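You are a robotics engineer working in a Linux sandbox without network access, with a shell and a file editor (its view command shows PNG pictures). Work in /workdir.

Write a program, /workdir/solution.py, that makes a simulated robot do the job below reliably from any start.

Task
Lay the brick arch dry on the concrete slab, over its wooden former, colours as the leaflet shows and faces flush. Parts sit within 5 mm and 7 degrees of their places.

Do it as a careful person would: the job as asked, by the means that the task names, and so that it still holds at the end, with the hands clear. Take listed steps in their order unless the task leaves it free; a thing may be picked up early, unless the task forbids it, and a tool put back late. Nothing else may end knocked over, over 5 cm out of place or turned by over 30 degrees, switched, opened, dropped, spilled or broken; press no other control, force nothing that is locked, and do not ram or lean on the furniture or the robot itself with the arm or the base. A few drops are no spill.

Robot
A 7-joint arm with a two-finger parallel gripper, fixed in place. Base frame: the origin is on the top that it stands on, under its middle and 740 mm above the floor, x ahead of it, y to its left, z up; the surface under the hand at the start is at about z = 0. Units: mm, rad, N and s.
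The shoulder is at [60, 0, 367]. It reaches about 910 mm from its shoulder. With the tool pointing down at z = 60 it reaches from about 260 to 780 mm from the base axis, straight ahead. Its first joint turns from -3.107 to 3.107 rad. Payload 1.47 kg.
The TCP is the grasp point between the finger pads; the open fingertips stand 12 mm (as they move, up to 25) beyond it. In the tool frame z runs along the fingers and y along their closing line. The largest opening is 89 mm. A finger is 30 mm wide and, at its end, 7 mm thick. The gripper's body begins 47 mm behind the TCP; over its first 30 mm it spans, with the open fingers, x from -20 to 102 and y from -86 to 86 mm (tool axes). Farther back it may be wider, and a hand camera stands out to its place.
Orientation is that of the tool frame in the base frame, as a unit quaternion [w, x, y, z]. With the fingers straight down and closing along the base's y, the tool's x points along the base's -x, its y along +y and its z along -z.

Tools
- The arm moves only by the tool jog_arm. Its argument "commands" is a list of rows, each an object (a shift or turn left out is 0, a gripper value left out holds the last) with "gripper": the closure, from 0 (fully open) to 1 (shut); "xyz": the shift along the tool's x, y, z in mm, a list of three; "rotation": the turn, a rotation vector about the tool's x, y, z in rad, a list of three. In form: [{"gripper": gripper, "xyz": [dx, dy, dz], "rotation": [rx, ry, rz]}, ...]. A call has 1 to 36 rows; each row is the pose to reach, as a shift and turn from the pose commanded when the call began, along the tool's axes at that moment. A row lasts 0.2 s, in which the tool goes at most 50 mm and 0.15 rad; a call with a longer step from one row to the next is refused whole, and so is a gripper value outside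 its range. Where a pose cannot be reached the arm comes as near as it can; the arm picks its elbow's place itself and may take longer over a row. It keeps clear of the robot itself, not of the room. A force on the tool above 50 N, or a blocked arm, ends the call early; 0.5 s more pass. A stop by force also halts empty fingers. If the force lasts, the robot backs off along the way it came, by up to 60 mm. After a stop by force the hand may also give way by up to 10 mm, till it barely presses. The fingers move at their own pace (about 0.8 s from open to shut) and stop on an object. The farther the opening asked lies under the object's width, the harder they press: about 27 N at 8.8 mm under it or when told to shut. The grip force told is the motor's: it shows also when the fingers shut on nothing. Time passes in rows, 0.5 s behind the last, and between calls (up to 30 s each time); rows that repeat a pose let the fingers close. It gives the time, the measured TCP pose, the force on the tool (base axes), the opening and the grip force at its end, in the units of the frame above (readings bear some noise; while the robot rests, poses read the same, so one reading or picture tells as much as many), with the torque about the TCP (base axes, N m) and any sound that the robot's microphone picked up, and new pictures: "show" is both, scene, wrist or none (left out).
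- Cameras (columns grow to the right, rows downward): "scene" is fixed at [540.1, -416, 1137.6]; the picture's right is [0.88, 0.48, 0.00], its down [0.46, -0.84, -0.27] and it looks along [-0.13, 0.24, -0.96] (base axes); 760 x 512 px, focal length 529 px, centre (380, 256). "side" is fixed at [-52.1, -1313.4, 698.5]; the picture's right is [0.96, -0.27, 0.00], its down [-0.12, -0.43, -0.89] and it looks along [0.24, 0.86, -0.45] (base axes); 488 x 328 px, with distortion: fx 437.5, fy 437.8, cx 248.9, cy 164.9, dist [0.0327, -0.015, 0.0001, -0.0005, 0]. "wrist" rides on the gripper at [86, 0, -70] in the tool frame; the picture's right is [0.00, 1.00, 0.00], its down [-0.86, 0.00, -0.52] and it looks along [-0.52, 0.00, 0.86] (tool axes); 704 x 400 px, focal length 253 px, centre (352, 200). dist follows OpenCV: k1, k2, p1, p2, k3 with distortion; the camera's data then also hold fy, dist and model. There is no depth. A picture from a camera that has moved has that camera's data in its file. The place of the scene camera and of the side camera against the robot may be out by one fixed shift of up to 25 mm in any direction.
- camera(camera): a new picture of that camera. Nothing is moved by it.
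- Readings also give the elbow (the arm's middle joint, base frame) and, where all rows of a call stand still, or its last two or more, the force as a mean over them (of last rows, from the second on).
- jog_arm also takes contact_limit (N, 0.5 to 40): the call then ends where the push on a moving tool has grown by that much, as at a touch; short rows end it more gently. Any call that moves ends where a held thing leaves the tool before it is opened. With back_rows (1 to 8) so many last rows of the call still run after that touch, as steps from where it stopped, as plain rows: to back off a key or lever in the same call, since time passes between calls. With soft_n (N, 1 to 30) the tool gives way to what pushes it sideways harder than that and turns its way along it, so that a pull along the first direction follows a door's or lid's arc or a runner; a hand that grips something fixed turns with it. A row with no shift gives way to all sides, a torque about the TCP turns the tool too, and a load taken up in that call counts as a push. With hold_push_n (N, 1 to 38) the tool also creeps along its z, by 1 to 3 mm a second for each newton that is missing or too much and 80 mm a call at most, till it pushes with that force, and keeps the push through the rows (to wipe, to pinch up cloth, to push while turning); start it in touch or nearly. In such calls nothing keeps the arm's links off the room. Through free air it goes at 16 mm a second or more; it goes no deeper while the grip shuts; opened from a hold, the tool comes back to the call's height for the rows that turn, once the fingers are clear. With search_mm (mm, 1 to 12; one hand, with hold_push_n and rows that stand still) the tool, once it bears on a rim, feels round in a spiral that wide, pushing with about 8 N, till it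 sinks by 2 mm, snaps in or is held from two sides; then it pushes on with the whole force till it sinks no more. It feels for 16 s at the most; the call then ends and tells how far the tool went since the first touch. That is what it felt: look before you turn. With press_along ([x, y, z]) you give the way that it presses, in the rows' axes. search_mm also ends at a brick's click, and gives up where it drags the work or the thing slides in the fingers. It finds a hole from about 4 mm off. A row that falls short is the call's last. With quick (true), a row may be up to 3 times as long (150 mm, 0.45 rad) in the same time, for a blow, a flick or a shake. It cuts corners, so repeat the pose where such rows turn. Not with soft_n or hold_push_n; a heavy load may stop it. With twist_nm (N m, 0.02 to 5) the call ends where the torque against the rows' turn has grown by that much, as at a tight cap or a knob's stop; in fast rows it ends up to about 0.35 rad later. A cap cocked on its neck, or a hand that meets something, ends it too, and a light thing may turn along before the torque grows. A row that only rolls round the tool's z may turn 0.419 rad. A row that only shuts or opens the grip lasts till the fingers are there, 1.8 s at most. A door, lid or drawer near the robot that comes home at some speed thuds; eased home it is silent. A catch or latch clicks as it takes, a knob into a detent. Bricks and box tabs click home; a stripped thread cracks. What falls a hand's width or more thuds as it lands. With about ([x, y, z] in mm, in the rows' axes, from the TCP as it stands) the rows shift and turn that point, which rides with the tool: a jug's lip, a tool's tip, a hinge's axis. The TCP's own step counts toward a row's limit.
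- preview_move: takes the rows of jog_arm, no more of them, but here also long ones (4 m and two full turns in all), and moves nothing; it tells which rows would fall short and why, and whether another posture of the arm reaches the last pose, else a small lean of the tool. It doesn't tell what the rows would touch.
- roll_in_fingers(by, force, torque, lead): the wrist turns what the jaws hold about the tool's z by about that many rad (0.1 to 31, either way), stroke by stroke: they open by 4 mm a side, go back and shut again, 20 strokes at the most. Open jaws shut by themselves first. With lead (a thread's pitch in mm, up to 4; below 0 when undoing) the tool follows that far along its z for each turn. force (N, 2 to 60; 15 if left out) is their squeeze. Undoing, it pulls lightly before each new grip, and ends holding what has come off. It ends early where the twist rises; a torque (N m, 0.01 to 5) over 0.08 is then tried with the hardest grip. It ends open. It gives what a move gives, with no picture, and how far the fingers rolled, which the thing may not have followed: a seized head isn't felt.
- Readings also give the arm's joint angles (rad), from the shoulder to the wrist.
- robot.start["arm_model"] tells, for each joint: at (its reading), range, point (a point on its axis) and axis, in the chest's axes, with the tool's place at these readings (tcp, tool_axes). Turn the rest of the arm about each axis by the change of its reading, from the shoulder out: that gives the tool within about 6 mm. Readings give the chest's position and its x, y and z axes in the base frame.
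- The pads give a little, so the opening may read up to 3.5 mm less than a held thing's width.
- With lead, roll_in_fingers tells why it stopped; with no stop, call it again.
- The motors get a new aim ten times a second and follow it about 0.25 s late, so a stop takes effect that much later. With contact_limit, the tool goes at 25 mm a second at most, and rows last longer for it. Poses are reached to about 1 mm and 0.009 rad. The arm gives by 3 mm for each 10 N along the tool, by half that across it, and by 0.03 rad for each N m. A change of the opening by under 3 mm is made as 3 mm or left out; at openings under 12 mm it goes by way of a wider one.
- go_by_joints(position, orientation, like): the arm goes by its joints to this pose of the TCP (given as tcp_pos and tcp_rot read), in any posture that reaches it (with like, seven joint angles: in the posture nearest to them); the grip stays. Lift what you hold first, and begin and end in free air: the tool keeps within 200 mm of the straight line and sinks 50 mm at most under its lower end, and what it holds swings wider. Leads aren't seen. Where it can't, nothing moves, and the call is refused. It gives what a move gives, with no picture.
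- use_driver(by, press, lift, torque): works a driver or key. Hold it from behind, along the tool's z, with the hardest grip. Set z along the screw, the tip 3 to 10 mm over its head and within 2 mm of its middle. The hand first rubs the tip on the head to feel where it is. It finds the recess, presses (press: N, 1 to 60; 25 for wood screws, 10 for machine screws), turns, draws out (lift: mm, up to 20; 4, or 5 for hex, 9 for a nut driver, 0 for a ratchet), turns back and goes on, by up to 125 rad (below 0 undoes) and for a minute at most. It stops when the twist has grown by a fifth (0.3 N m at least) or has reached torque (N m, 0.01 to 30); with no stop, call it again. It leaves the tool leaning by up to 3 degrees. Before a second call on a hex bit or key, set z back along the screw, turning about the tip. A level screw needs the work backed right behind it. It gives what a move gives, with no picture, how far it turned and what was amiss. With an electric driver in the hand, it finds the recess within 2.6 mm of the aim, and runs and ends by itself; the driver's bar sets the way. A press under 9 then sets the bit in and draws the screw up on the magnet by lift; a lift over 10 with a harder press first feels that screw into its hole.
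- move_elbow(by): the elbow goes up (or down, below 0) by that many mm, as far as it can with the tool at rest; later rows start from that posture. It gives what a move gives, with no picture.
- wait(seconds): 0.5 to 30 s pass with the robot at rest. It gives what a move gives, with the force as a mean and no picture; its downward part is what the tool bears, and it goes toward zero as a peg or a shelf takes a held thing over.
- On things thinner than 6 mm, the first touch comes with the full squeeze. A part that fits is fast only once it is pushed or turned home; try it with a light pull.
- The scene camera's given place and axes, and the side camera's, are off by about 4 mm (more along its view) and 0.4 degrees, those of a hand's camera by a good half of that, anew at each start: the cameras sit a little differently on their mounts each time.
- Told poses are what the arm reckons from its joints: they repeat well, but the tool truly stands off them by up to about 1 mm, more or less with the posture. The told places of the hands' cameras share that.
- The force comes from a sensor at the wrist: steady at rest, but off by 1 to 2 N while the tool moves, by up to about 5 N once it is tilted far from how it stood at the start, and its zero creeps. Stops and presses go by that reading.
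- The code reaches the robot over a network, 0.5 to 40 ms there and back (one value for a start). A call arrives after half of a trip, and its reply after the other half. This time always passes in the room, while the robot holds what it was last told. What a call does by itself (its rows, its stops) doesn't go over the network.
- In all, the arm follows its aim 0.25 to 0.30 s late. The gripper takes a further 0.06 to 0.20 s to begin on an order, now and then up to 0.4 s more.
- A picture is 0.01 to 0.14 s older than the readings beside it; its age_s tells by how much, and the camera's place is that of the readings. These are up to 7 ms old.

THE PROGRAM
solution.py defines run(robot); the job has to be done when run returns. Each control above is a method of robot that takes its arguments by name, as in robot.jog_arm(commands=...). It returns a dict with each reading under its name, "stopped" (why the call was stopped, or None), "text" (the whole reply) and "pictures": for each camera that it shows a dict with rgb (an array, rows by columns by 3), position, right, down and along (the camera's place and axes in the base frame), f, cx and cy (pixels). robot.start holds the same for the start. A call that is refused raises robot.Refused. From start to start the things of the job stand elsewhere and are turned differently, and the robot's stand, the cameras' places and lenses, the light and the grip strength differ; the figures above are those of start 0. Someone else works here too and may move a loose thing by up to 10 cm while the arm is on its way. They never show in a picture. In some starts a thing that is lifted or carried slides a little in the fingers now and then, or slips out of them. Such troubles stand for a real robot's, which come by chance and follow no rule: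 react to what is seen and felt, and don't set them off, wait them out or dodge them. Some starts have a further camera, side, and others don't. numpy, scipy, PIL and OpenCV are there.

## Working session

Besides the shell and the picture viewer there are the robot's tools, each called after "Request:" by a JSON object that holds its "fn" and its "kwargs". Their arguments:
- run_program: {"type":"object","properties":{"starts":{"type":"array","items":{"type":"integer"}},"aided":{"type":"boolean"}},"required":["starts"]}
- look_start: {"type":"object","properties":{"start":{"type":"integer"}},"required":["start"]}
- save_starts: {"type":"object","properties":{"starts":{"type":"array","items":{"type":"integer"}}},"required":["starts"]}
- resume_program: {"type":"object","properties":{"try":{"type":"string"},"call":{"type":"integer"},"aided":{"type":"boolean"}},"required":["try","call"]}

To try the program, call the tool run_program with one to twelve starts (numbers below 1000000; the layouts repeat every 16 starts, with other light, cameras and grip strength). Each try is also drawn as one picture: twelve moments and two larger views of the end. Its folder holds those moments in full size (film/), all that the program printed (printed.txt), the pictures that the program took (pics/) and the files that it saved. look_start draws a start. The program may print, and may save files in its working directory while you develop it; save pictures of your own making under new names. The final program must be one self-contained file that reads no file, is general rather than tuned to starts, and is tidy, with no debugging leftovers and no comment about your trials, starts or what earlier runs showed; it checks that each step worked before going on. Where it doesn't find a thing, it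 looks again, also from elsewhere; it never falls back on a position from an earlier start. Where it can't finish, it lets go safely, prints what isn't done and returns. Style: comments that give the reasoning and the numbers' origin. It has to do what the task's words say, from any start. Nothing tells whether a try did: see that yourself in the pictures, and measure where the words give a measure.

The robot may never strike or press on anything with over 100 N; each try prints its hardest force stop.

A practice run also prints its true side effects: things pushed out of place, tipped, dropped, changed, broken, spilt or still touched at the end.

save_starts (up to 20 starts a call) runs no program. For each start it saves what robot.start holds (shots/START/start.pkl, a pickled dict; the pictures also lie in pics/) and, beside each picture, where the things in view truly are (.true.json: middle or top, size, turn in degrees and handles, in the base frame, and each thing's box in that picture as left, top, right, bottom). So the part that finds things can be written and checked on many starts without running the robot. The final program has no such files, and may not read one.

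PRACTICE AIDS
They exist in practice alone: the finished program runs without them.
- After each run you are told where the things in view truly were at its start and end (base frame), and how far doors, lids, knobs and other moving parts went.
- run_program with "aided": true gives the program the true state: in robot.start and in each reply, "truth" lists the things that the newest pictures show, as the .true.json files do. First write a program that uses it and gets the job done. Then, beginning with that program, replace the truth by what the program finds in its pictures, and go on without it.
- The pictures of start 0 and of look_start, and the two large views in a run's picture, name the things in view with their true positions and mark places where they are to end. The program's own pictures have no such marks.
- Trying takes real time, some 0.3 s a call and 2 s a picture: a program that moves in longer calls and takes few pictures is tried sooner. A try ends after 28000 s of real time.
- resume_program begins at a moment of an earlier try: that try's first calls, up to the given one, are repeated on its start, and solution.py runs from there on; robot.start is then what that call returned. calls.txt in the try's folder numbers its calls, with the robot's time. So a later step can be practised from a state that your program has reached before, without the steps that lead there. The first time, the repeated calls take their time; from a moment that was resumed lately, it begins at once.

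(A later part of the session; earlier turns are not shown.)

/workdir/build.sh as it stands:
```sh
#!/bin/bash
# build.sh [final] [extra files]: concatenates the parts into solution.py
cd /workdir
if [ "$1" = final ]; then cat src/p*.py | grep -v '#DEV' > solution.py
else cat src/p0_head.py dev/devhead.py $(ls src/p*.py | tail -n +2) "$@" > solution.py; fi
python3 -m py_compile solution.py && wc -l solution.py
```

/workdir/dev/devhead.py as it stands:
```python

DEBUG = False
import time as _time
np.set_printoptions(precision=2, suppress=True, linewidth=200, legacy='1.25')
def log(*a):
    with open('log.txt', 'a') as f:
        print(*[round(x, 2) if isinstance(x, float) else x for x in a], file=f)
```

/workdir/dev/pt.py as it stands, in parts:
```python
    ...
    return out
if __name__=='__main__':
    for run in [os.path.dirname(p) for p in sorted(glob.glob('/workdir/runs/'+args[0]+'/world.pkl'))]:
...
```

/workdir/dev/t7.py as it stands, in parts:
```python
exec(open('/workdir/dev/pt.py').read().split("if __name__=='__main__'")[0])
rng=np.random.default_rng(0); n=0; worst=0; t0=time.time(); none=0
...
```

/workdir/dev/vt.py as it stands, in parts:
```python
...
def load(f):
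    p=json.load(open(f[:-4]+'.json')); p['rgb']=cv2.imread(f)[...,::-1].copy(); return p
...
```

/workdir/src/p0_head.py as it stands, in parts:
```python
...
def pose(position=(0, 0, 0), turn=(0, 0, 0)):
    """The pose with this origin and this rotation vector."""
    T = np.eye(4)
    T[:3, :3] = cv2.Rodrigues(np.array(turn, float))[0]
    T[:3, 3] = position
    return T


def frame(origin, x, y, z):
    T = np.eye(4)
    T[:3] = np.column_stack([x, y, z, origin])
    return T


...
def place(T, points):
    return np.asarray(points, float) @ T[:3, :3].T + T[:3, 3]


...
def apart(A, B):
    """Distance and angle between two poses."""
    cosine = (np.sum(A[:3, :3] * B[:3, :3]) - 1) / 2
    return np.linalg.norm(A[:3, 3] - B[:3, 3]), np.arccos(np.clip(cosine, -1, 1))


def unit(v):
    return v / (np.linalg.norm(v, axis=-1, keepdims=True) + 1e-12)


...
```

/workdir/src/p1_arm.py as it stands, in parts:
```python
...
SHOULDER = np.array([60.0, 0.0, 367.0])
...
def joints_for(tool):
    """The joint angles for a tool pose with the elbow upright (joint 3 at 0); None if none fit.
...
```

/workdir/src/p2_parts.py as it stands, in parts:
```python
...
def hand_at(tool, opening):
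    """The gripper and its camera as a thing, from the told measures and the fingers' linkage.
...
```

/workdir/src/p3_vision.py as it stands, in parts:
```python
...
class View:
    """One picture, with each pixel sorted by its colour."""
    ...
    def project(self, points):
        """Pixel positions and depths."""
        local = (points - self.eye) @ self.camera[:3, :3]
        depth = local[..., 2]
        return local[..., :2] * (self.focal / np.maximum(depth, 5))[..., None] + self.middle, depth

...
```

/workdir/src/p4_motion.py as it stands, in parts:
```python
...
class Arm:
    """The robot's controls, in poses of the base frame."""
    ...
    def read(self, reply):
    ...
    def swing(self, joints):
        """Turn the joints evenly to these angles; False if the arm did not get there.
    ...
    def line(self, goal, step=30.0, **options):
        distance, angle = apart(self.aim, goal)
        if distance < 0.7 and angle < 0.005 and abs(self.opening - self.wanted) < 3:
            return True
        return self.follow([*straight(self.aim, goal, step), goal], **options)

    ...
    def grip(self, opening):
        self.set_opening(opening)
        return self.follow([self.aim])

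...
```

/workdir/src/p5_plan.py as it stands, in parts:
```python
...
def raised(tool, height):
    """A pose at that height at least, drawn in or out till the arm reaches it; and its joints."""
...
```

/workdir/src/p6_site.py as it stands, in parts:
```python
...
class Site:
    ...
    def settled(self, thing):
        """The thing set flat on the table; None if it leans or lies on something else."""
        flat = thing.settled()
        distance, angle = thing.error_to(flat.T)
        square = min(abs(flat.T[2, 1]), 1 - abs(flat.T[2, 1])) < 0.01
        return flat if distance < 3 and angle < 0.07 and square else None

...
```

View /workdir/runs/010_start1/film.png

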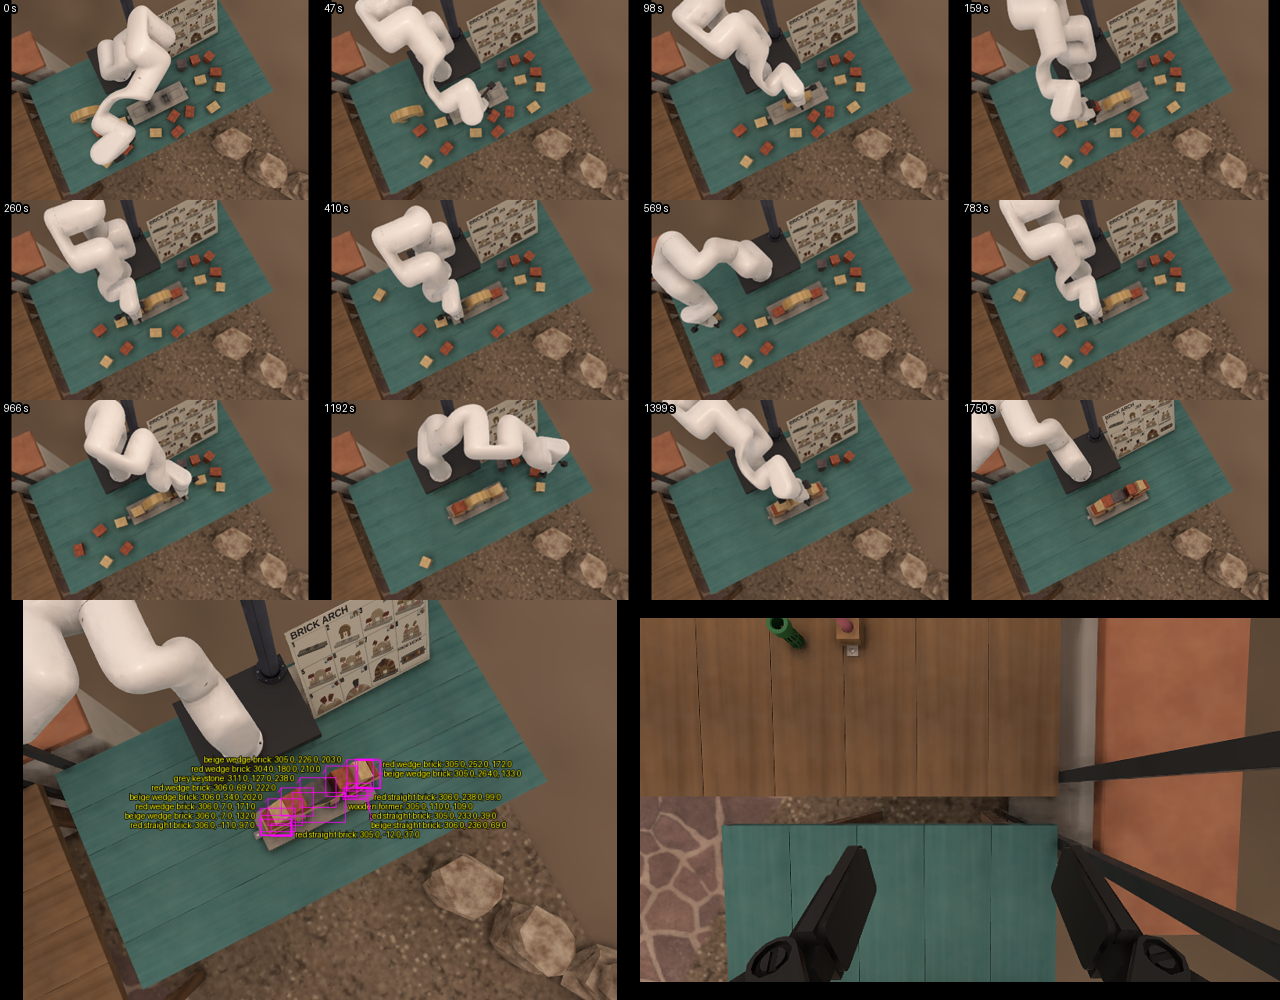

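```bash
cd /workdir; n=$(grep -n "^MOVE 1 " runs/010_start1/log.txt | head -1 | cut -d: -f1); sed -n "$((n-16)),$((n+52))p" runs/010_start1/log.txt | cut -c1-190
```

```text
    jog 89.6 3 [ 197.3 -269.9  250.5] err [-0.16  0.23  0.5 ] 1.74 F [ 0.1  0.1 -3.3] w 44.1 elb 4 
    jog swing 91.3 [329.7 -94.3 250.8] err [-0.15  0.74 -0.36] 2.43 jerr 0.01 w 44.1 
    jog swing 93.1 [305.5 110.2 249.5] err [-0.19  0.19 -0.51] 4.91 jerr 0.0 w 44.1 
  held [ 0.01  0.19 -0.93] [-0.14 -0.52 -0.01] match 0.94
    jog 96.0 4 [305.  109.1 201.3] err [-0.6  -0.43 -0.1 ] 0.0 F [ 0.1  0.3 -3.3] w 44.1 elb 2 
  held [0.05 0.04 0.  ] [-0.04 -0.22 -0.01] match 0.93
  drift [ 0.22  0.05 -0.03] [ 0.   -0.01  0.04] 0.88
    jog 97.9 3 [305.3 108.7 178.7] err [-0.37 -0.37  0.3 ] 0.0 F [ 0.  -0.1 -3.5] w 44.1 elb 2 
  held [-0.31  0.08  0.05] [-0.01 -0.51 -0.06] match 0.95
  drift [-1.61 -0.25 -0.08] [ 0.   -0.04  0.09] 0.9
    jog 99.7 5 [305.8 110.7 174. ] err [ 0.49 -0.1   0.1 ] 0.0 F [ 0.4 -2.8 -2.5] w 44.1 elb 2 
    jog 101.1 7 [305.7 110.5 173.9] err [ 0.39 -0.3   2.5 ] 0.0 F [ 0.5 -1.7 -3.4] w 44.1 elb 2 stopped in row 4: the force on the tool changed by as much as was asked; the commanded pose no
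  at [0.76 0.3  2.51] 0.0
    jog 102.3 1 [306.2 111.2 174.2] err [0.5 0.7 0.3] 10.19 F [0.  0.  0.2] w 58.5 elb 3 
    jog 104.5 8 [306.  108.7 254. ] err [-0.17 -0.45 -0.03] 5.1 F [-0.1  0.   0.3] w 58.5 elb 5 
  refit wooden former [306.39 108.95 125.21] moved [ 0.6  -2.24 -1.43] 3.42 match 0.97 0.65 False
MOVE 1 red straight brick [438.49 256.83  15.13] -> [305.81  -9.84  36.04] cost 0.69 w 50.0 lean 10.0 10.08 real 3757.72
    jog 107.5 2 [306.  108.7 253.8] err [-0.09 -0.23 -0.22] 2.55 F [-0.2  0.   0.2] w 68.2 elb 5 
    jog swing 109.1 [424.5 266.7 190.1] err [-0.08  0.8   0.07] 6.04 jerr 0.1 w 68.2 
    jog 110.7 5 [424.4 265.6 109.2] err [-0.1  -0.18 -0.08] 5.59 F [-0.2  0.1  0.5] w 68.2 elb 2 
  refit red straight brick [438.07 256.09  14.9 ] moved [-0.42 -0.74 -0.23] 0.19 match 0.96 0.99 True
    jog 116.7 36 [439.6 255.4  99.4] err [-10.17   6.85   5.09] 1214.41 F [-0.1  0.2  0.4] w 68.2 elb 355 
  MISHAP None
    jog 120.8 5 [440.  254.6 160.3] err [ 0.4 -0.8  0.9] 8.65 F [-0.2  0.4  0.3] w 68.2 elb 412 
MOVE 1 red straight brick [511.42 138.03  15.08] -> [305.81  -9.84  36.04] cost 0.69 w 50.0 lean 10.0 10.08 real 3771.51
    jog swing 124.5 [269.5 252.   48.8] err [16.33 22.44 14.34] 189.66 jerr 0.21 w 71.4 the force on the tool passed its limit at 60 N (the readings are from after the stop); the commanded p
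  MISHAP the force on the tool passed its limit at 60 N (the readings are from after the stop); the commanded pose is now the measured one
    jog 128.6 5 [307.4 258.6  95.8] err [ 0.42 -1.19  0.8 ] 37.78 F [-0.5 -0.3 -1.1] w 68.6 elb 276 
MOVE 1 red straight brick [ 463.12 -166.34   15.03] -> [305.81  -9.84  36.04] cost 0.97 w 50.0 lean 20.0 20.08 real 3780.94
    jog 133.5 8 [304.2 258.9 250.2] err [-2.99 -0.3   0.2 ] 18.89 F [-0.3 -0.5 -1. ] w 68.6 elb 262 
    jog swing 135.0 [336.  191.  152.1] err [-46.18 111.69  30.65] 311.25 jerr 0.33 w 72.5 the force on the tool passed its limit at 100 N (the readings are from after the stop); the command
  MISHAP the force on the tool passed its limit at 100 N (the readings are from after the stop); the commanded pose is now the measured one
    jog 138.3 5 [365.9 206.8 199.7] err [-0.59 -0.48 -1.45] 13.1 F [-0.4 -0.3 -1. ] w 68.6 elb 149 
MOVE 1 red straight brick [438.07 256.09  14.9 ] -> [305.81  -9.84  36.04] cost 0.98 w 50.0 lean 19.98 20.08 real 3791.44
    jog swing 143.3 [368.5 235.4 144.4] err [-0.13  0.36  0.45] 3.93 jerr 0.01 w 68.6 
    jog swing 145.5 [460.  241.4 159.8] err [-0.1  -0.56 -0.19] 3.62 jerr 0.01 w 68.6 
    jog 146.9 4 [460.3 242.2 107.2] err [0.3  0.25 0.06] 4.47 F [-0.2 -0.1 -0.2] w 68.6 elb 3 
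  refit red straight brick [437.68 255.67  14.87] moved [-0.39 -0.42 -0.03] 0.06 match 0.96 0.99 True
    jog 148.0 2 [454.9 244.4  93.3] err [-0.48  0.11  0.31] 3.72 F [ 0.  -0.1 -0.3] w 68.6 elb 5 
    jog 151.4 5 [436.5 256.3  31.2] err [-0.15 -0.04 -0.73] 3.72 F [ 0.   0.1 -0.2] w 68.6 elb 12 
    jog 152.6 1 [436.6 256.3  31.4] err [ 0.03 -0.02 -0.16] 1.86 F [0.2 0.2 0.1] w 49.9 elb 12 
    jog 154.6 7 [436.7 256.2  82.1] err [ 0.05 -0.14  0.17] 6.48 F [ 0.1  0.2 -2.1] w 49.9 elb 7 
    jog 157.0 8 [437.  256.3 250.7] err [0.33 0.03 0.7 ] 3.24 F [ 0.   0.2 -2.3] w 49.9 elb 2 
    jog swing 159.4 [305.9 -17.2 250.1] err [0.14 0.09 0.1 ] 5.59 jerr 0.0 w 49.9 
  held [-0.72  0.21  0.22] [-0.07  0.29  0.14] match 0.82
    jog 167.2 10 [305.6 -18.   81.1] err [-0.31  0.11 -0.15] 0.0 F [ 0.   0.4 -1.4] w 49.9 elb 1 
  held [ 0.01  0.03 -0.03] [ 0.03 -0.13 -0.1 ] match 0.83
  drift [ 0.06 -0.58  0.39] [ 0.24 -0.31 -0.16] 0.73
    jog 169.2 3 [305.8 -11.5  60.1] err [ 0.43 -0.03  0.46] 0.0 F [ 0.   0.3 -1.6] w 49.9 elb 2 
  held [ 0.02  0.03 -0.  ] [-0.01 -0.07 -0.07] match 0.84
  drift [ 0.59 -0.37  0.45] [ 0.25 -0.14 -0.75] 0.7
    jog 171.7 5 [305.5 -11.   55. ] err [-0.04 -0.34 -0.37] 0.0 F [ 0.   0.3 -1.7] w 49.9 elb 2 
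    jog 173.3 6 [304.7 -10.7  54. ] err [-0.84 -0.76  1.02] 0.0 F [ 0.1  0.1 -1.5] w 49.9 elb 2 stopped in row 5: the force on the tool changed by as much as was asked; the commanded pose no
  at [ 0.75 -0.78  1.03] 0.0
    jog 174.5 1 [304.7 -10.8  54. ] err [ 0.  -0.1  0. ] 0.0 F [0.  0.2 0.3] w 64.4 elb 2 
    jog 176.7 8 [305.  -37.8 129. ] err [ 0.33  0.68 -0.04] 0.0 F [0.1 0.2 0.1] w 64.4 elb 5 
  refit red straight brick [304.65 -10.72  36.32] moved [ 0.09  0.46 -1.22] 0.0 match 0.96 0.99 False
  drift [ 0.54 -0.59  0.07] [ 0.41  0.03 -0.09] 0.95
  LAID [(1, array([ 0.34, -0.55,  0.21]), 0.0)]
MOVE 2 red straight brick [511.42 138.03  15.08] -> [305.75 230.75  36.39] cost 0.69 w 50.0 lean 10.0 9.92 real 3828.76
    jog 178.9 2 [304.9 -37.7 130. ] err [0.07 0.44 0.  ] 0.0 F [-0.1  0.3  0.3] w 68.2 elb 5 
    jog swing 181.3 [516.2 121.1 130.2] err [ 0.14 -0.94  0.18] 2.21 jerr 0.0 w 68.2 
    jog 183.1 2 [515.9 122.5 109.2] err [-0.03  0.44 -0.04] 2.08 F [0.1 0.1 0.3] w 68.2 elb 1 
  refit red straight brick [510.5  137.5   14.88] moved [-0.92 -0.53 -0.2 ] 0.05 match 0.96 0.99 True
MOVE 2 red straight brick [ 463.12 -166.34   15.03] -> [305.75 230.75  36.39] cost 0.69 w 50.0 lean 10.0 9.92 real 3835.64
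    jog 185.0 2 [515.4 122.6 130.1] err [-0.52  0.32  0.1 ] 1.04 F [0.  0.3 0.2] w 68.2 elb 0 
    jog swing 189.3 [ 457.2 -151.4  130.3] err [ 0.13 -0.5   0.28] 3.9 jerr 0.03 w 68.2 
    jog 190.4 2 [ 457.3 -150.1  109. ] err [ 0.31  0.81 -0.18] 2.75 F [-0.2  0.2  0.3] w 68.2 elb 1 
  refit red straight brick [ 462.34 -166.82   14.79] moved [-0.77 -0.48 -0.24] 0.05 match 0.96 0.99 True
```

```bash
cd /workdir; grep -B7 -A1 -E "^  at \[.* (3\.|2\.|4\.)[0-9]+ *\]" runs/010_start1/log.txt | grep -v held | cut -c1-150 | sed -n 8,60p; grep -B3 -A1 "MISHAP stopped" runs/010_start1/log.txt | cut -c1-150| head -20
```

```text
--
  drift [ 0.23 -0.29 -0.23] [-0.06 -0.06 -0.95] 0.83
    jog 295.9 3 [304.7 232.5  89.2] err [-0.56 -0.29 -0.18] 16.81 F [ 0.   0.2 -1.8] w 49.9 elb 2 
  drift [ 0.38 -0.03 -0.1 ] [-0.12  0.07  0.37] 0.96
    jog 297.6 5 [306.7 231.6  86.2] err [1.35 0.34 1.03] 21.39 F [0.6 3.3 1.7] w 49.9 elb 1 
    jog 299.5 8 [306.5 231.5  86.5] err [1.15 0.95 3.73] 20.31 F [-0.5  0.8  0.3] w 49.9 elb 1 stopped in row 6: the force on the tool changed by as m
  at [-0.84  1.16  3.73] 1.16
    jog 302.7 5 [305.8 232.1 145.8] err [-0.7  0.6 -0.7] 12.81 F [ 0.   0.5 -1.7] w 49.9 elb 1 
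--
  drift [ 0.59 -0.65  0.26] [ 0.18 -0.09  0.07] 0.85
    jog 546.9 3 [305.9 -12.3  88.8] err [ 0.53 -0.38 -0.21] 0.0 F [ 0.6  0.7 -1.5] w 49.9 elb 1 
  drift [ 0.59 -0.29  0.28] [-0.01 -0.19 -1.52] 0.96
    jog 548.5 5 [306.2 -11.1  86.8] err [ 0.77 -0.54  2.12] 0.0 F [ 0.7  0.6 -1.6] w 49.9 elb 1 stopped in row 5: the force on the tool changed by as 
    jog 550.2 11 [306.3 -11.   85.6] err [ 0.87 -1.16  3.31] 0.0 F [ 1.  -1.  -0.5] w 49.9 elb 1 stopped in row 6: the force on the tool changed by as
  at [0.96 0.89 3.31] 0.0
    jog 553.5 5 [305.5  -9.9 146. ] err [-0.8  1.1  0.4] 10.77 F [ 0.6  0.5 -1.6] w 49.9 elb 4 
--
  drift [ 0.23 -0.03 -0.06] [-0.28 -0.1  -0.27] 0.83
    jog 660.2 3 [304.9 232.7  89. ] err [-0.57 -0.03  0.23] 0.0 F [ 0.8  0.6 -1.5] w 49.9 elb 1 
  drift [ 0.32 -0.14 -0.23] [-0.17 -0.09 -0.73] 0.95
    jog 662.0 5 [305.9 231.4  85.9] err [0.41 0.09 1.54] 0.0 F [0.6 0.4 0.1] w 49.9 elb 1 stopped in row 5: the force on the tool changed by as much a
    jog 663.7 9 [306.  231.5  84.9] err [0.51 0.9  2.94] 0.0 F [0.6 2.  0.1] w 49.9 elb 0 stopped in row 6: the force on the tool changed by as much a
  at [-0.82  0.63  2.95] 0.0
    jog 666.9 5 [305.9 231.5 144.9] err [-0.1  0.   0. ] 8.24 F [ 0.7  0.8 -1.5] w 49.9 elb 1 
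--
  drift [ 0.19 -0.14 -0.12] [-0.21 -0.13  0.06] 0.83
    jog 968.1 3 [304.8 233.5  89. ] err [-0.52 -0.06  0.19] 0.0 F [ 0.4  0.7 -1.5] w 49.9 elb 1 
  drift [ 0.17  0.12 -0.17] [-0.22 -0.05  0.48] 0.94
    jog 969.8 5 [305.6 232.8  84.5] err [0.03 0.57 0.13] 0.0 F [ 0.4  1.4 -1.5] w 49.9 elb 1 
    jog 971.4 7 [305.5 232.4  84.1] err [-0.07  0.89  2.13] 0.0 F [ 0.6  1.1 -1.3] w 49.9 elb 2 stopped in row 5: the force on the tool changed by as 
  at [-0.83 -0.13  2.14] 0.0
    jog 972.6 1 [305.4 232.4  84.1] err [-0.1  0.   0. ] 2.44 F [0.6 0.7 0.5] w 64.4 elb 2 
  refit beige straight brick [305.81 -11.13  66.4 ] moved [-0.7   0.51 -0.08] 0.0 match 0.96 0.99 False
    jog 406.1 2 [306.2 -11.7 143.6] err [0.39 0.12 0.1 ] 0.0 F [0.1 0.3 0.3] w 68.6 elb 1 
    jog 409.6 5 [307.1 -11.4  81.9] err [ 1.29 -0.16  3.39] 0.0 F [0.2 0.7 0.4] w 68.6 elb 0 stopped in row 5: the force on the tool changed by as muc
  MISHAP stopped in row 5: the force on the tool changed by as much as was asked; the commanded pose now lies on the row's line, as far along as the t
    jog 412.9 5 [306.5 -12.  142. ] err [-0.6 -0.6  0.1] 2.83 F [0.1 0.5 0.4] w 68.6 elb 1 
--
  refit beige straight brick [306.38 -11.01  66.42] moved [-0.34  0.35 -0.08] 0.0 match 0.96 0.99 False
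    jog 776.4 2 [306.2 -11.3 143.2] err [ 0.16  0.08 -0.33] 0.0 F [0.8 0.9 0.5] w 68.6 elb 1 
    jog 779.8 5 [308.2 -10.8  82.6] err [1.87 0.27 4.07] 0.0 F [0.8 0.7 1. ] w 68.6 elb 1 stopped in row 5: the force on the tool changed by as much a
  MISHAP stopped in row 5: the force on the tool changed by as much as was asked; the commanded pose now lies on the row's line, as far along as the t
    jog 783.1 5 [306.8 -11.3 142.2] err [-1.4 -0.5 -0.4] 0.0 F [0.8 0.9 0.4] w 68.6 elb 1 
```

```bash
cd /workdir; grep -E "^MOVE|  at |LAID|MISHAP|DROP|found|doubt|gone|cannot" runs/010_start1/log.txt | cut -c1-120 | sed 's/ cost.*lean/ /; s/real.*//' | tail -62
```

```text
found 16 missing
  MISHAP None
MOVE 6 red straight brick [ 348.61 -416.13   15.02] -> [305.72 230.67  96.39]  9.98 9.92 
  MISHAP None
MOVE 6 red straight brick [ 348.61 -416.13   15.02] -> [305.72 230.67  96.39]  10.02 9.92 
  at [-0.3   1.2   0.85] 0.0
  LAID [(6, array([-0.91,  1.08,  0.48]), 0.0)]
MOVE 7 beige wedge brick [ 315.38 -136.14   20.92] -> [305.76  -8.94 132.07]  0.0 0.09 
  at [-0.79  0.35  1.11] 0.0
  LAID [(7, array([ 0.66,  0.91, -0.04]), 0.0)]
MOVE 8 beige wedge brick [300.89 406.86  21.2 ] -> [305.7  229.57 132.42]  0.0 0.09 
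  at [ 0.37 -0.14  0.95] 0.0
  LAID [(8, array([ 0.6 ,  0.02, -0.57]), 0.5)]
MOVE 9 red wedge brick [ 250.56 -214.71   20.89] -> [305.74   5.39 171.61]  10.0 9.92 
  at [0.14 0.07 0.78] 0.0
  LAID [(9, array([-0.41,  0.66, -0.97]), 0.0)]
MOVE 10 red wedge brick [299.65 513.76  21.28] -> [305.68 215.12 171.91]  0.01 20.08 
  at [-0.49 -0.08  0.92] 0.0
  LAID [(10, array([ 0.09,  0.1 , -0.93]), 0.5)]
MOVE 11 beige wedge brick [393.74 478.62  36.51] -> [305.72  32.37 203.86]  20.0 20.08 
  MISHAP None
MOVE 11 beige wedge brick [393.66 477.44  35.78] -> [305.72  32.37 203.86]  19.9 20.08 
  MISHAP the force on the tool passed its limit at 63 N (the readings are from after the stop); the commanded pose is no
MOVE 11 beige wedge brick [ 477.42 -290.32   35.98] -> [305.72  32.37 203.86]  20.0 20.08 
MOVE 11 beige wedge brick [ 477.79 -295.8    35.84] -> [305.72  32.37 203.86]  20.03 20.08 
  REFUSED [ 1.04  0.54 -1.73  2.25  0.71  0.74  2.87] [ 0.44 -0.13 -0.87  2.5   0.54  1.    0.5 ] it found no way there;
  at [0.3  0.54 0.59] 0.0
  LAID []
MOVE 11 beige wedge brick [   0.65 -391.37   35.92] -> [305.72  32.37 203.86]  20.0 20.08 
  at [-0.15  0.39  1.21] 0.0
  LAID [(11, array([ 0.99,  0.55, -0.06]), 0.0)]
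  gone beige wedge brick [393.66 477.44  35.78] [0.28 0.05 0.48 0.  ]
found 16 missing
MOVE 12 beige wedge brick [368.41 459.3   25.  ] -> [ 474.65 -290.9    20.93]  30.0 60.5 
  at [-0.13 -0.39  0.17] 0.0
  LAID []
MOVE 12 beige wedge brick [ 474.56 -291.11   20.74] -> [305.68 188.05 204.09]  20.01 20.08 
  at [ 0.04 -0.35  0.38] 0.0
  LAID [(12, array([-1.84,  0.12,  1.16]), 3.7)]
MOVE 13 red wedge brick [177.5  424.41  36.33] -> [305.7   68.76 224.94]  10.0 10.08 
  at [-0.45  0.07  0.95] 0.0
  LAID [(13, array([-0.58,  0.82,  1.75]), 0.8)]
MOVE 14 red wedge brick [198.18 512.23  36.38] -> [305.67 151.59 225.06]  10.0 9.92 
  MISHAP None
MOVE 14 red wedge brick [198.28 511.51  35.79] -> [305.67 151.59 225.06]  9.97 9.92 
found 16 missing
MOVE 14 red wedge brick [237.39 527.52  20.92] -> [305.67 151.59 225.06]  30.0 30.08 
  at [0.43 0.54 0.39] 0.0
  LAID [(14, array([-0.65,  0.74, -0.38]), 0.0)]
MOVE 15 grey keystone [170.41 338.33  46.8 ] -> [305.68 110.15 242.87]  0.0 0.09 
MOVE 15 grey keystone [170.41 336.38  46.54] -> [305.68 110.15 242.87]  0.01 0.09 
MOVE 15 grey keystone [169.92 336.27  46.55] -> [305.68 110.15 242.87]  0.04 0.09 
  at [ 0.39 -0.38  0.03] 1.07
  doubt beige wedge brick [305.79 189.89 205.25] [0.   0.   0.   0.89]
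  doubt red wedge brick [306.53  68.29 225.55] [0.   0.28 0.   0.71]
found 4 missing wooden former red straight brick red straight brick beige straight brick beige straight brick red straig
found 4 missing wooden former red straight brick red straight brick beige straight brick beige straight brick red straig
found 4 missing wooden former red straight brick red straight brick beige straight brick beige straight brick red straig
found 4 missing wooden former red straight brick red straight brick beige straight brick beige straight brick red straig
found 4 missing wooden former red straight brick red straight brick beige straight brick beige straight brick red straig
found 4 missing wooden former red straight brick red straight brick beige straight brick beige straight brick red straig
found 4 missing wooden former red straight brick red straight brick beige straight brick beige straight brick red straig
```

```bash
cd /workdir; ls runs/010_start1/film; python3 - <<'EOF'
import cv2,glob
import numpy as np
ims=[]
for f in sorted(glob.glob('runs/010_start1/film/*'))[3:11]:
    a=cv2.imread(f); print(a.shape)
    ims.append(cv2.resize(a[100:280,200:440],None,fx=1.8,fy=1.8,interpolation=cv2.INTER_CUBIC))
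cv2.imwrite('v/a.png',np.vstack([np.hstack(ims[:4]),np.hstack(ims[4:])]))
EOF
grep -n "camera" runs/010_start1/calls.txt | awk '$2>285 && $2<302'; ls runs/010_start1/pics | head -3; ls runs/010_start1/pics | wc -l
```

```text
00_0s.png
01_47s.png
02_98s.png
03_159s.png
04_260s.png
05_410s.png
06_569s.png
07_783s.png
08_966s.png
09_1192s.png
10_1399s.png
11_1750s.png
(400, 640, 3)
(400, 640, 3)
(400, 640, 3)
(400, 640, 3)
(400, 640, 3)
(400, 640, 3)
(400, 640, 3)
(400, 640, 3)
178:178 287.7 s camera
180:180 294.1 s camera
182:182 295.9 s camera
000_scene.json
000_scene.png
000_side.json
636
```

View /workdir/v/a.png

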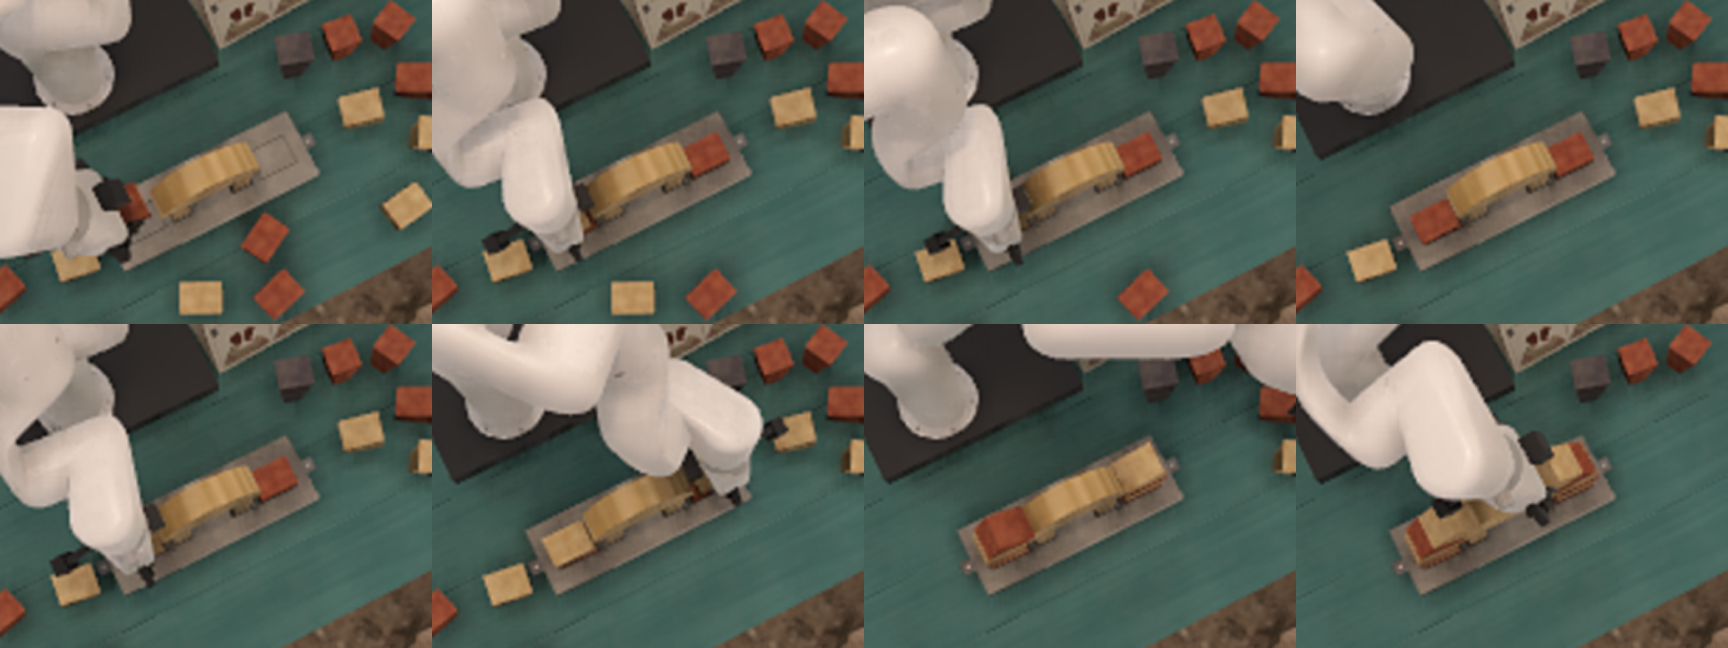

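```bash
cd /workdir
cat > dev/exp1.py <<'EOF'


def run(robot):
    import pickle
    arm = Arm(robot)
    up, q = raised(arm.aim, 420)
    arm.line(up); arm.swing(q)
    cam = robot.start['pictures']['scene']
    eye, along = np.array(cam['position']), np.array(cam['along'])
    out = []
    centre = eye + along * 480
    z = unit(centre * [1, 1, 0] - SHOULDER * [1, 1, 0]); z = unit(z - along * (z @ along))
    x = np.cross(along, z)
    for opening, roll in ((88, 0), (88, 0.8), (88, 1.57), (50, 1.57), (50, 3.14), (50, -1.57), (50, -0.8)):
        T = frame(centre + 90 * z, x, np.cross(z, x), z) @ pose(turn=Z * roll)
        q = joints_for(T)
        if q is None:
            log('noik', roll); continue
        arm.swing(q); arm.grip(opening)
        out.append((arm.tool, arm.opening, robot.camera(camera='scene')['pictures']['scene']))
    pickle.dump(out, open('hand.pkl', 'wb'))
EOF
./build.sh dev/exp1.py
```

```text
1826 solution.py
```

Request:
{"fn": "run_program", "kwargs": {"starts": [1], "aided": true}}

```text
start 1: the program ran to its end; ended at 25 s after 19 calls; force stops 0; side effects: none; picture: runs/011_start1/film.png
truly, at the start (base frame, mm): wooden former middle [197.0, -271.0, 87.0], turned 84.0 degrees; red straight brick middle [510.0, 138.0, 15.0], turned -74.0 degrees; red straight brick middle [419.0, 160.0, 15.0], turned -62.0 degrees; beige straight brick middle [458.0, 23.0, 15.0], turned 64.0 degrees; beige straight brick middle [477.0, 393.0, 15.0], turned -82.0 degrees; red straight brick middle [462.0, -167.0, 15.0], turned -68.0 degrees; red straight brick middle [438.0, 256.0, 15.0], turned -33.0 degrees; beige wedge brick middle [315.0, -133.0, 20.0], turned 85.0 degrees; beige wedge brick middle [299.0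, 403.0, 20.0], turned 73.0 degrees; red wedge brick middle [302.0, -262.0, 20.0], turned 106.0 degrees; red wedge brick middle [297.0, 510.0, 20.0], turned 57.0 degrees; beige wedge brick middle [476.0, -291.0, 33.0], turned -60.0 degrees; beige wedge brick middle [393.0, 477.0, 33.0], turned 148.0 degrees; red wedge brick middle [197.0, 511.0, 33.0], turned 25.0 degrees; red wedge brick middle [177.0, 424.0, 33.0], turned 84.0 degrees; grey keystone middle [170.0, 337.0, 42.0], turned 73.0 degrees
truly, at the end (base frame, mm): wooden former middle [197.0, -271.0, 87.0], turned 84.0 degrees; red straight brick middle [510.0, 138.0, 15.0], turned -74.0 degrees; red straight brick middle [419.0, 160.0, 15.0], turned -62.0 degrees; beige straight brick middle [458.0, 23.0, 15.0], turned 64.0 degrees; beige straight brick middle [477.0, 393.0, 15.0], turned -82.0 degrees; red straight brick middle [462.0, -167.0, 15.0], turned -68.0 degrees; red straight brick middle [438.0, 256.0, 15.0], turned -33.0 degrees; beige wedge brick middle [315.0, -133.0, 20.0], turned 85.0 degrees; beige wedge brick middle [299.0, 403.0, 20.0], turned 73.0 degrees; red wedge brick middle [302.0, -262.0, 20.0], turned 106.0 degrees; red wedge brick middle [297.0, 510.0, 20.0], turned 57.0 degrees; beige wedge brick middle [476.0, -291.0, 33.0], turned -60.0 degrees; beige wedge brick middle [393.0, 477.0, 33.0], turned 148.0 degrees; red wedge brick middle [197.0, 511.0, 33.0], turned 25.0 degrees; red wedge brick middle [177.0, 424.0, 33.0], turned 84.0 degrees; grey keystone middle [170.0, 337.0, 42.0], turned 73.0 degrees
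```

```bash
cd /workdir; cat runs/011_start1/log.txt | grep -v jog; cat > dev/hand.py <<'EOF'
exec(open('/workdir/dev/pt.py').read().split("if __name__=='__main__'")[0])
out=pickle.load(open('/workdir/runs/011_start1/hand.pkl','rb'))
ims=[]
for tool,op,p in out:
    v=View(p,(0,0))
    # rectify on the plane through the tool axis, square to the view
    z=tool[:3,2]; u=unit(np.cross(v.camera[:3,2],z)); 
    a,b=np.meshgrid(np.arange(-140,140,.5),np.arange(-230,50,.5))
    P=tool[:3,3]+a[...,None]*u+b[...,None]*z
    px=v.project(P)[0].astype(np.float32)
    im=cv2.remap((255*(p['rgb']/255.)**.6).astype(np.uint8),px,None,cv2.INTER_CUBIC)[...,::-1].copy()
    def to(pts):
        d=pts-v.eye; n=np.cross(u,z); s=((tool[:3,3]-v.eye)@n)/(d@n); Q=v.eye+d*s[:,None]-tool[:3,3]
        return np.c_[(Q@u+140)*2,(Q@z+230)*2]
    h=hand_at(tool,op)
    for s in h.kind.solids:
        cv2.polylines(im,[cv2.convexHull(to(place(h.T,s.corners)).astype(np.int32))],True,(0,255,255),1)
    for k in range(-120,121,20): cv2.putText(im,str(k),((k+140)*2-10,550),0,.35,(255,255,255)); cv2.line(im,((k+140)*2,552),((k+140)*2,560),(255,255,255))
    for k in range(-220,50,20): cv2.putText(im,str(k),(8,(k+230)*2+4),0,.35,(255,255,255)); cv2.line(im,(0,(k+230)*2),(6,(k+230)*2),(255,255,255))
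    cv2.putText(im,f'right={(u@tool[:3,:3]).round(1)}',(60,15),0,.5,(255,255,255))
    ims.append(im)
print(len(ims))
ims+= [ims[0]*0]*(-len(ims)%3)
cv2.imwrite('/workdir/v/a.png',np.vstack([np.hstack(ims[k:k+3]) for k in range(0,min(len(ims),6),3)]))
EOF
cd dev; python3 hand.py
```

```text
noik 1.57
noik 1.57
5
```

View /workdir/v/a.png

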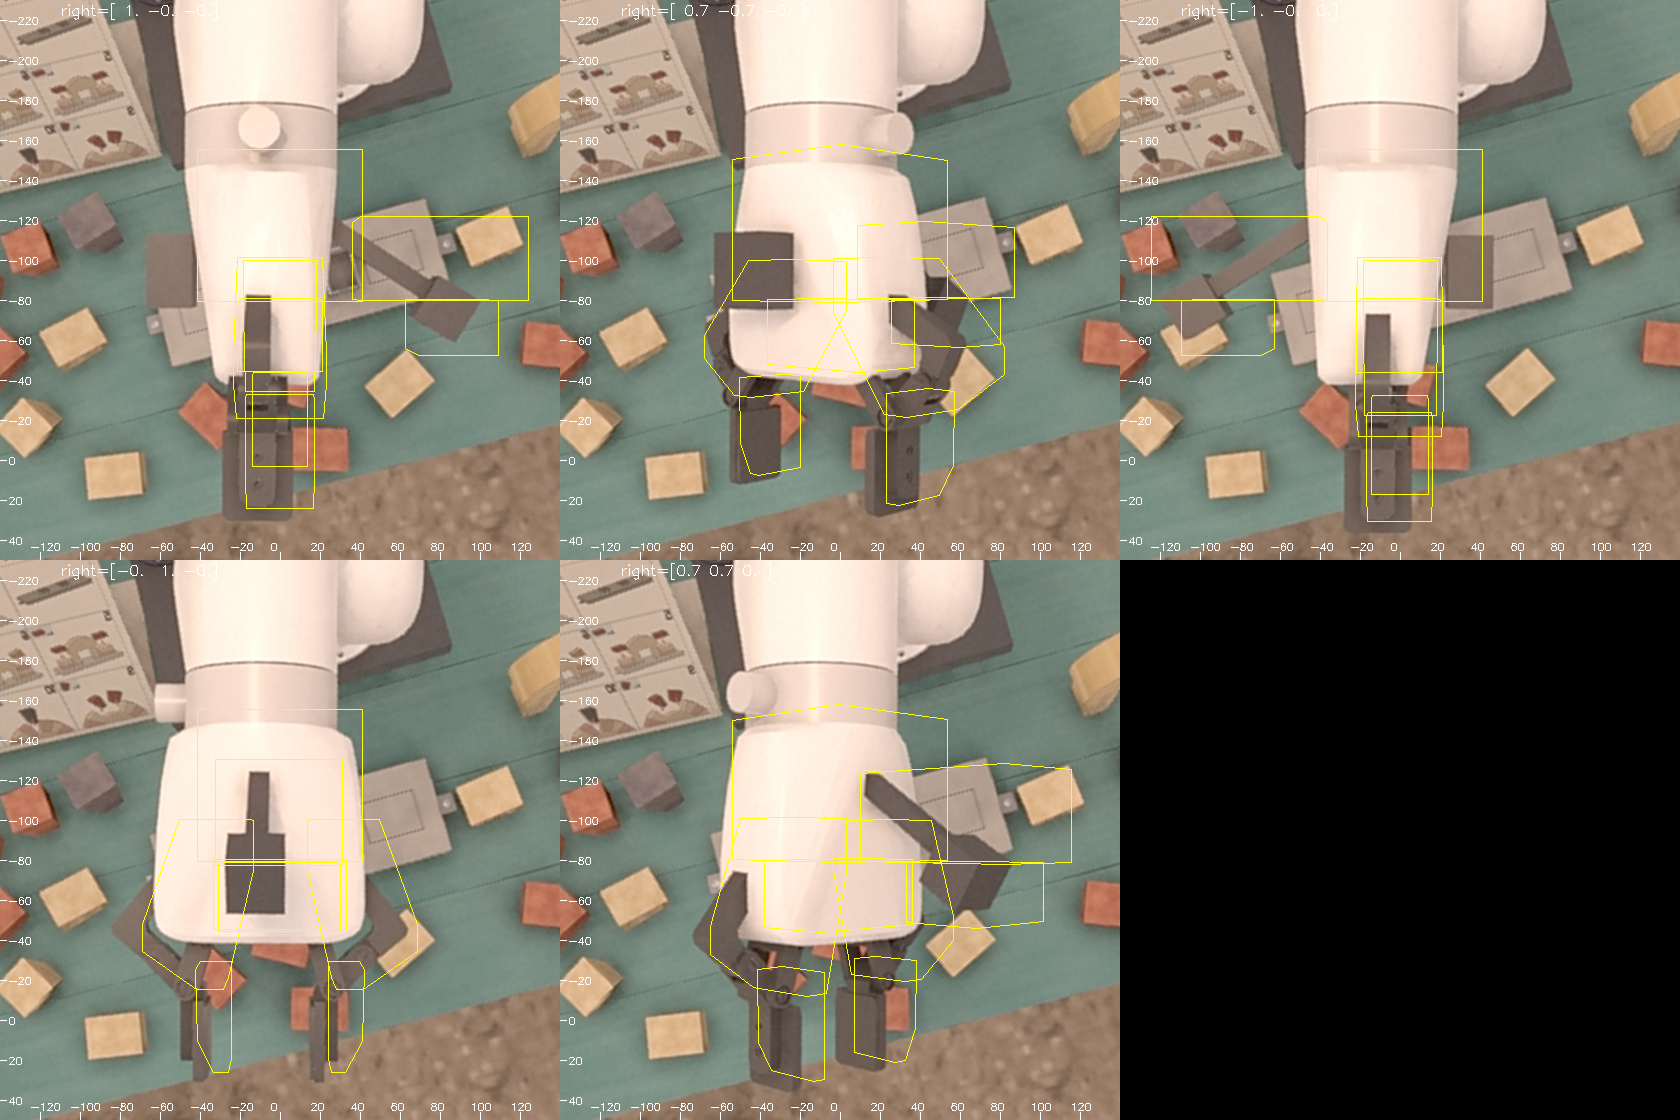

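```bash
cd /workdir; n=$(grep -n "^MOVE 15 " runs/010_start1/log.txt | tail -1 | cut -d: -f1); sed -n "$((n-22)),$((n+28))p" runs/010_start1/log.txt | cut -c1-150; grep -n "camera" runs/010_start1/calls.txt | awk '$2>103 && $2<106'
```

```text
  held [-0.04 -0.01 -0.04] [ 0.04 -0.16  0.01] match 0.96
  drift [-0.07 -0.07  0.01] [-0.    0.   -0.06] 0.68
    jog 1478.1 3 [305.3 140.5 241.4] err [-0.05  0.61 -0.27] 0.0 F [ 0.9  0.6 -2.5] w 49.9 elb 2 
  held [0.05 0.   0.03] [-0.02  0.11 -0.01] match 0.96
  drift [-0.   -0.02  0.01] [ 0.   -0.01 -0.18] 0.48
    jog 1479.8 5 [305.5 141.9 238.3] err [ 0.1  -0.23  0.46] 0.0 F [ 0.9  0.6 -2.7] w 49.9 elb 2 
    jog 1481.8 7 [305.9 143.  236.1] err [ 0.5  -0.43  0.39] 0.0 F [ 0.7  0.5 -0.3] w 49.9 elb 2 
  at [0.43 0.54 0.39] 0.0
    jog 1483.0 1 [305.  143.5 235.2] err [-0.65  0.28 -0.71] 0.0 F [0.7 0.7 0.1] w 64.4 elb 2 
    jog 1485.2 8 [305.5 102.2 303.8] err [ 0.28  0.13 -0.28] 0.0 F [0.6 0.7 0. ] w 64.4 elb 21 
  refit red wedge brick [306.5  152.44 224.81] moved [ 0.29  1.27 -0.66] 0.0 match 0.92 0.98 False
  drift [-0.19 -0.02  0.12] [-0.35 -0.01 -0.75] 0.95
  LAID [(14, array([-0.65,  0.74, -0.38]), 0.0)]
MOVE 15 grey keystone [170.41 338.33  46.8 ] -> [305.68 110.15 242.87] cost 0.0 w 50.0 lean 0.0 0.09 real 5066.94
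    jog 1487.4 3 [305.2 102.  339.8] err [-0.16 -0.13 -0.2 ] 0.0 F [0.9 0.7 0.1] w 68.2 elb 22 
    jog swing 1489.2 [270.6 213.5 337.3] err [-0.5   0.66 -0.06] 5.76 jerr 0.01 w 68.2 
    jog swing 1490.9 [170.1 338.1 340. ] err [-0.34 -0.32 -0.02] 5.15 jerr 0.04 w 68.2 
    jog 1493.3 9 [170.4 338.  142. ] err [-0.01 -0.34  0.24] 2.88 F [0.9 0.5 0. ] w 68.2 elb 1 
  refit grey keystone [170.41 336.38  46.54] moved [-0.   -1.95 -0.26] 0.14 match 0.83 0.99 True
MOVE 15 grey keystone [170.41 336.38  46.54] -> [305.68 110.15 242.87] cost 0.0 w 50.0 lean 0.01 0.09 real 5074.52
    jog swing 1494.5 [170.5 336.1 142. ] err [ 0.07 -0.34  0.49] 4.52 jerr 0.08 w 68.2 
  refit grey keystone [169.92 336.27  46.55] moved [-0.49 -0.11  0.01] 0.04 match 0.81 0.99 True
MOVE 15 grey keystone [169.92 336.27  46.55] -> [305.68 110.15 242.87] cost 0.0 w 50.0 lean 0.04 0.09 real 5076.35
    jog swing 1495.6 [169.4 336.3 142. ] err [-0.53  0.02  0.48] 4.56 jerr 0.08 w 68.2 
  refit grey keystone [170.25 336.4   46.55] moved [0.32 0.13 0.  ] 0.25 match 0.82 0.99 True
    jog 1496.7 2 [170.6 336.9 125.8] err [ 0.38  0.55 -0.71] 2.63 F [0.7 0.6 0. ] w 68.2 elb 2 
    jog 1500.1 5 [169.8 336.4  61.2] err [-0.44  0.01 -0.31] 0.69 F [0.8 0.6 0. ] w 68.2 elb 1 
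    jog 1501.3 1 [169.8 336.4  61.4] err [-0.22  0.01  0.05] 0.34 F [0.5 0.9 0.7] w 49.9 elb 1 
    jog 1503.3 7 [170.7 336.5 111.7] err [0.46 0.11 0.19] 2.63 F [ 0.8  0.4 -3.4] w 49.9 elb 1 
    jog 1506.4 12 [169.8 335.8 370.3] err [-0.67 -0.64  0.3 ] 1.31 F [ 1.   0.5 -3.6] w 49.9 elb 2 
    jog swing 1508.4 [305.1 109.3 370.4] err [-0.2  -0.74  0.39] 2.53 jerr 0.01 w 49.9 
  held [-0.72 -0.24 -0.15] [ 0.05  0.21 -0.1 ] match 0.97
    jog 1512.7 6 [305.1 110.5 287.1] err [-0.37 -0.29 -0.47] 0.0 F [ 0.8  0.6 -3.2] w 49.9 elb 2 
  held [-0.1   0.06 -0.34] [-0.01 -0.41 -0.15] match 0.69
  drift [ 0.   -0.16  0.01] [-0.    0.    0.15] 0.33
    jog 1514.9 3 [305.4 111.  264.5] err [0.14 0.21 0.25] 0.0 F [ 0.8  0.6 -3.5] w 49.9 elb 2 
  held [-30.26  -0.01   8.7 ] [ -0.03 -41.85   0.07] match 0.88
  drift [0. 0. 0.] [0. 0. 0.] 0.0
    jog 1519.2 17 [305.7 117.6 283.5] err [ 0.28 -0.06  0.27] 19.52 F [ 0.6 -0.7 -3.3] w 49.9 elb 142 
    jog 1521.2 7 [305.1 117.1 280.8] err [-0.32 -0.56  0.07] 18.73 F [ 1.5 -1.3 -2.6] w 49.9 elb 143 
  at [ 0.39 -0.38  0.03] 1.07
    jog 1522.2 1 [305.5 118.1 280.9] err [0.24 0.72 0.14] 18.22 F [ 0.7  0.8 -0.1] w 64.4 elb 143 
    jog 1524.4 8 [305.3  64.  339.9] err [ 0.16  0.08 -0.1 ] 18.09 F [ 0.7  0.6 -0.1] w 64.4 elb 177 
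  refit grey keystone [307.14 105.81 251.73] moved [ 1.84 -3.96  8.84] 1.5 match 0.54 0.98 False
  doubt beige wedge brick [305.79 189.89 205.25] [0.   0.   0.   0.89]
    jog 1526.0 2 [305.3  64.2 339.8] err [ 0.08  0.24 -0.15] 18.06 F [ 0.7  0.7 -0.1] w 88.5 elb 177 
    jog swing 1527.5 [280.  180.4 347.2] err [-0.19  0.3  -0.02] 5.3 jerr 0.02 w 88.5 
    jog swing 1529.0 [310.5  99.2 335.4] err [ 0.06 -0.49  0.29] 4.46 jerr 0.01 w 88.5 
    jog swing 1530.5 [338.6  21.  349.7] err [0.02 0.27 0.14] 4.59 jerr 0.0 w 88.5 
    jog swing 1534.1 [373.6 141.1 347.3] err [-0.05  0.29  0.05] 3.68 jerr 0.01 w 88.5 
    jog swing 1537.7 [261.  194.5 349.8] err [0.39 0.11 0.24] 2.14 jerr 0.05 w 88.5 
72:72 104.5 s camera
```

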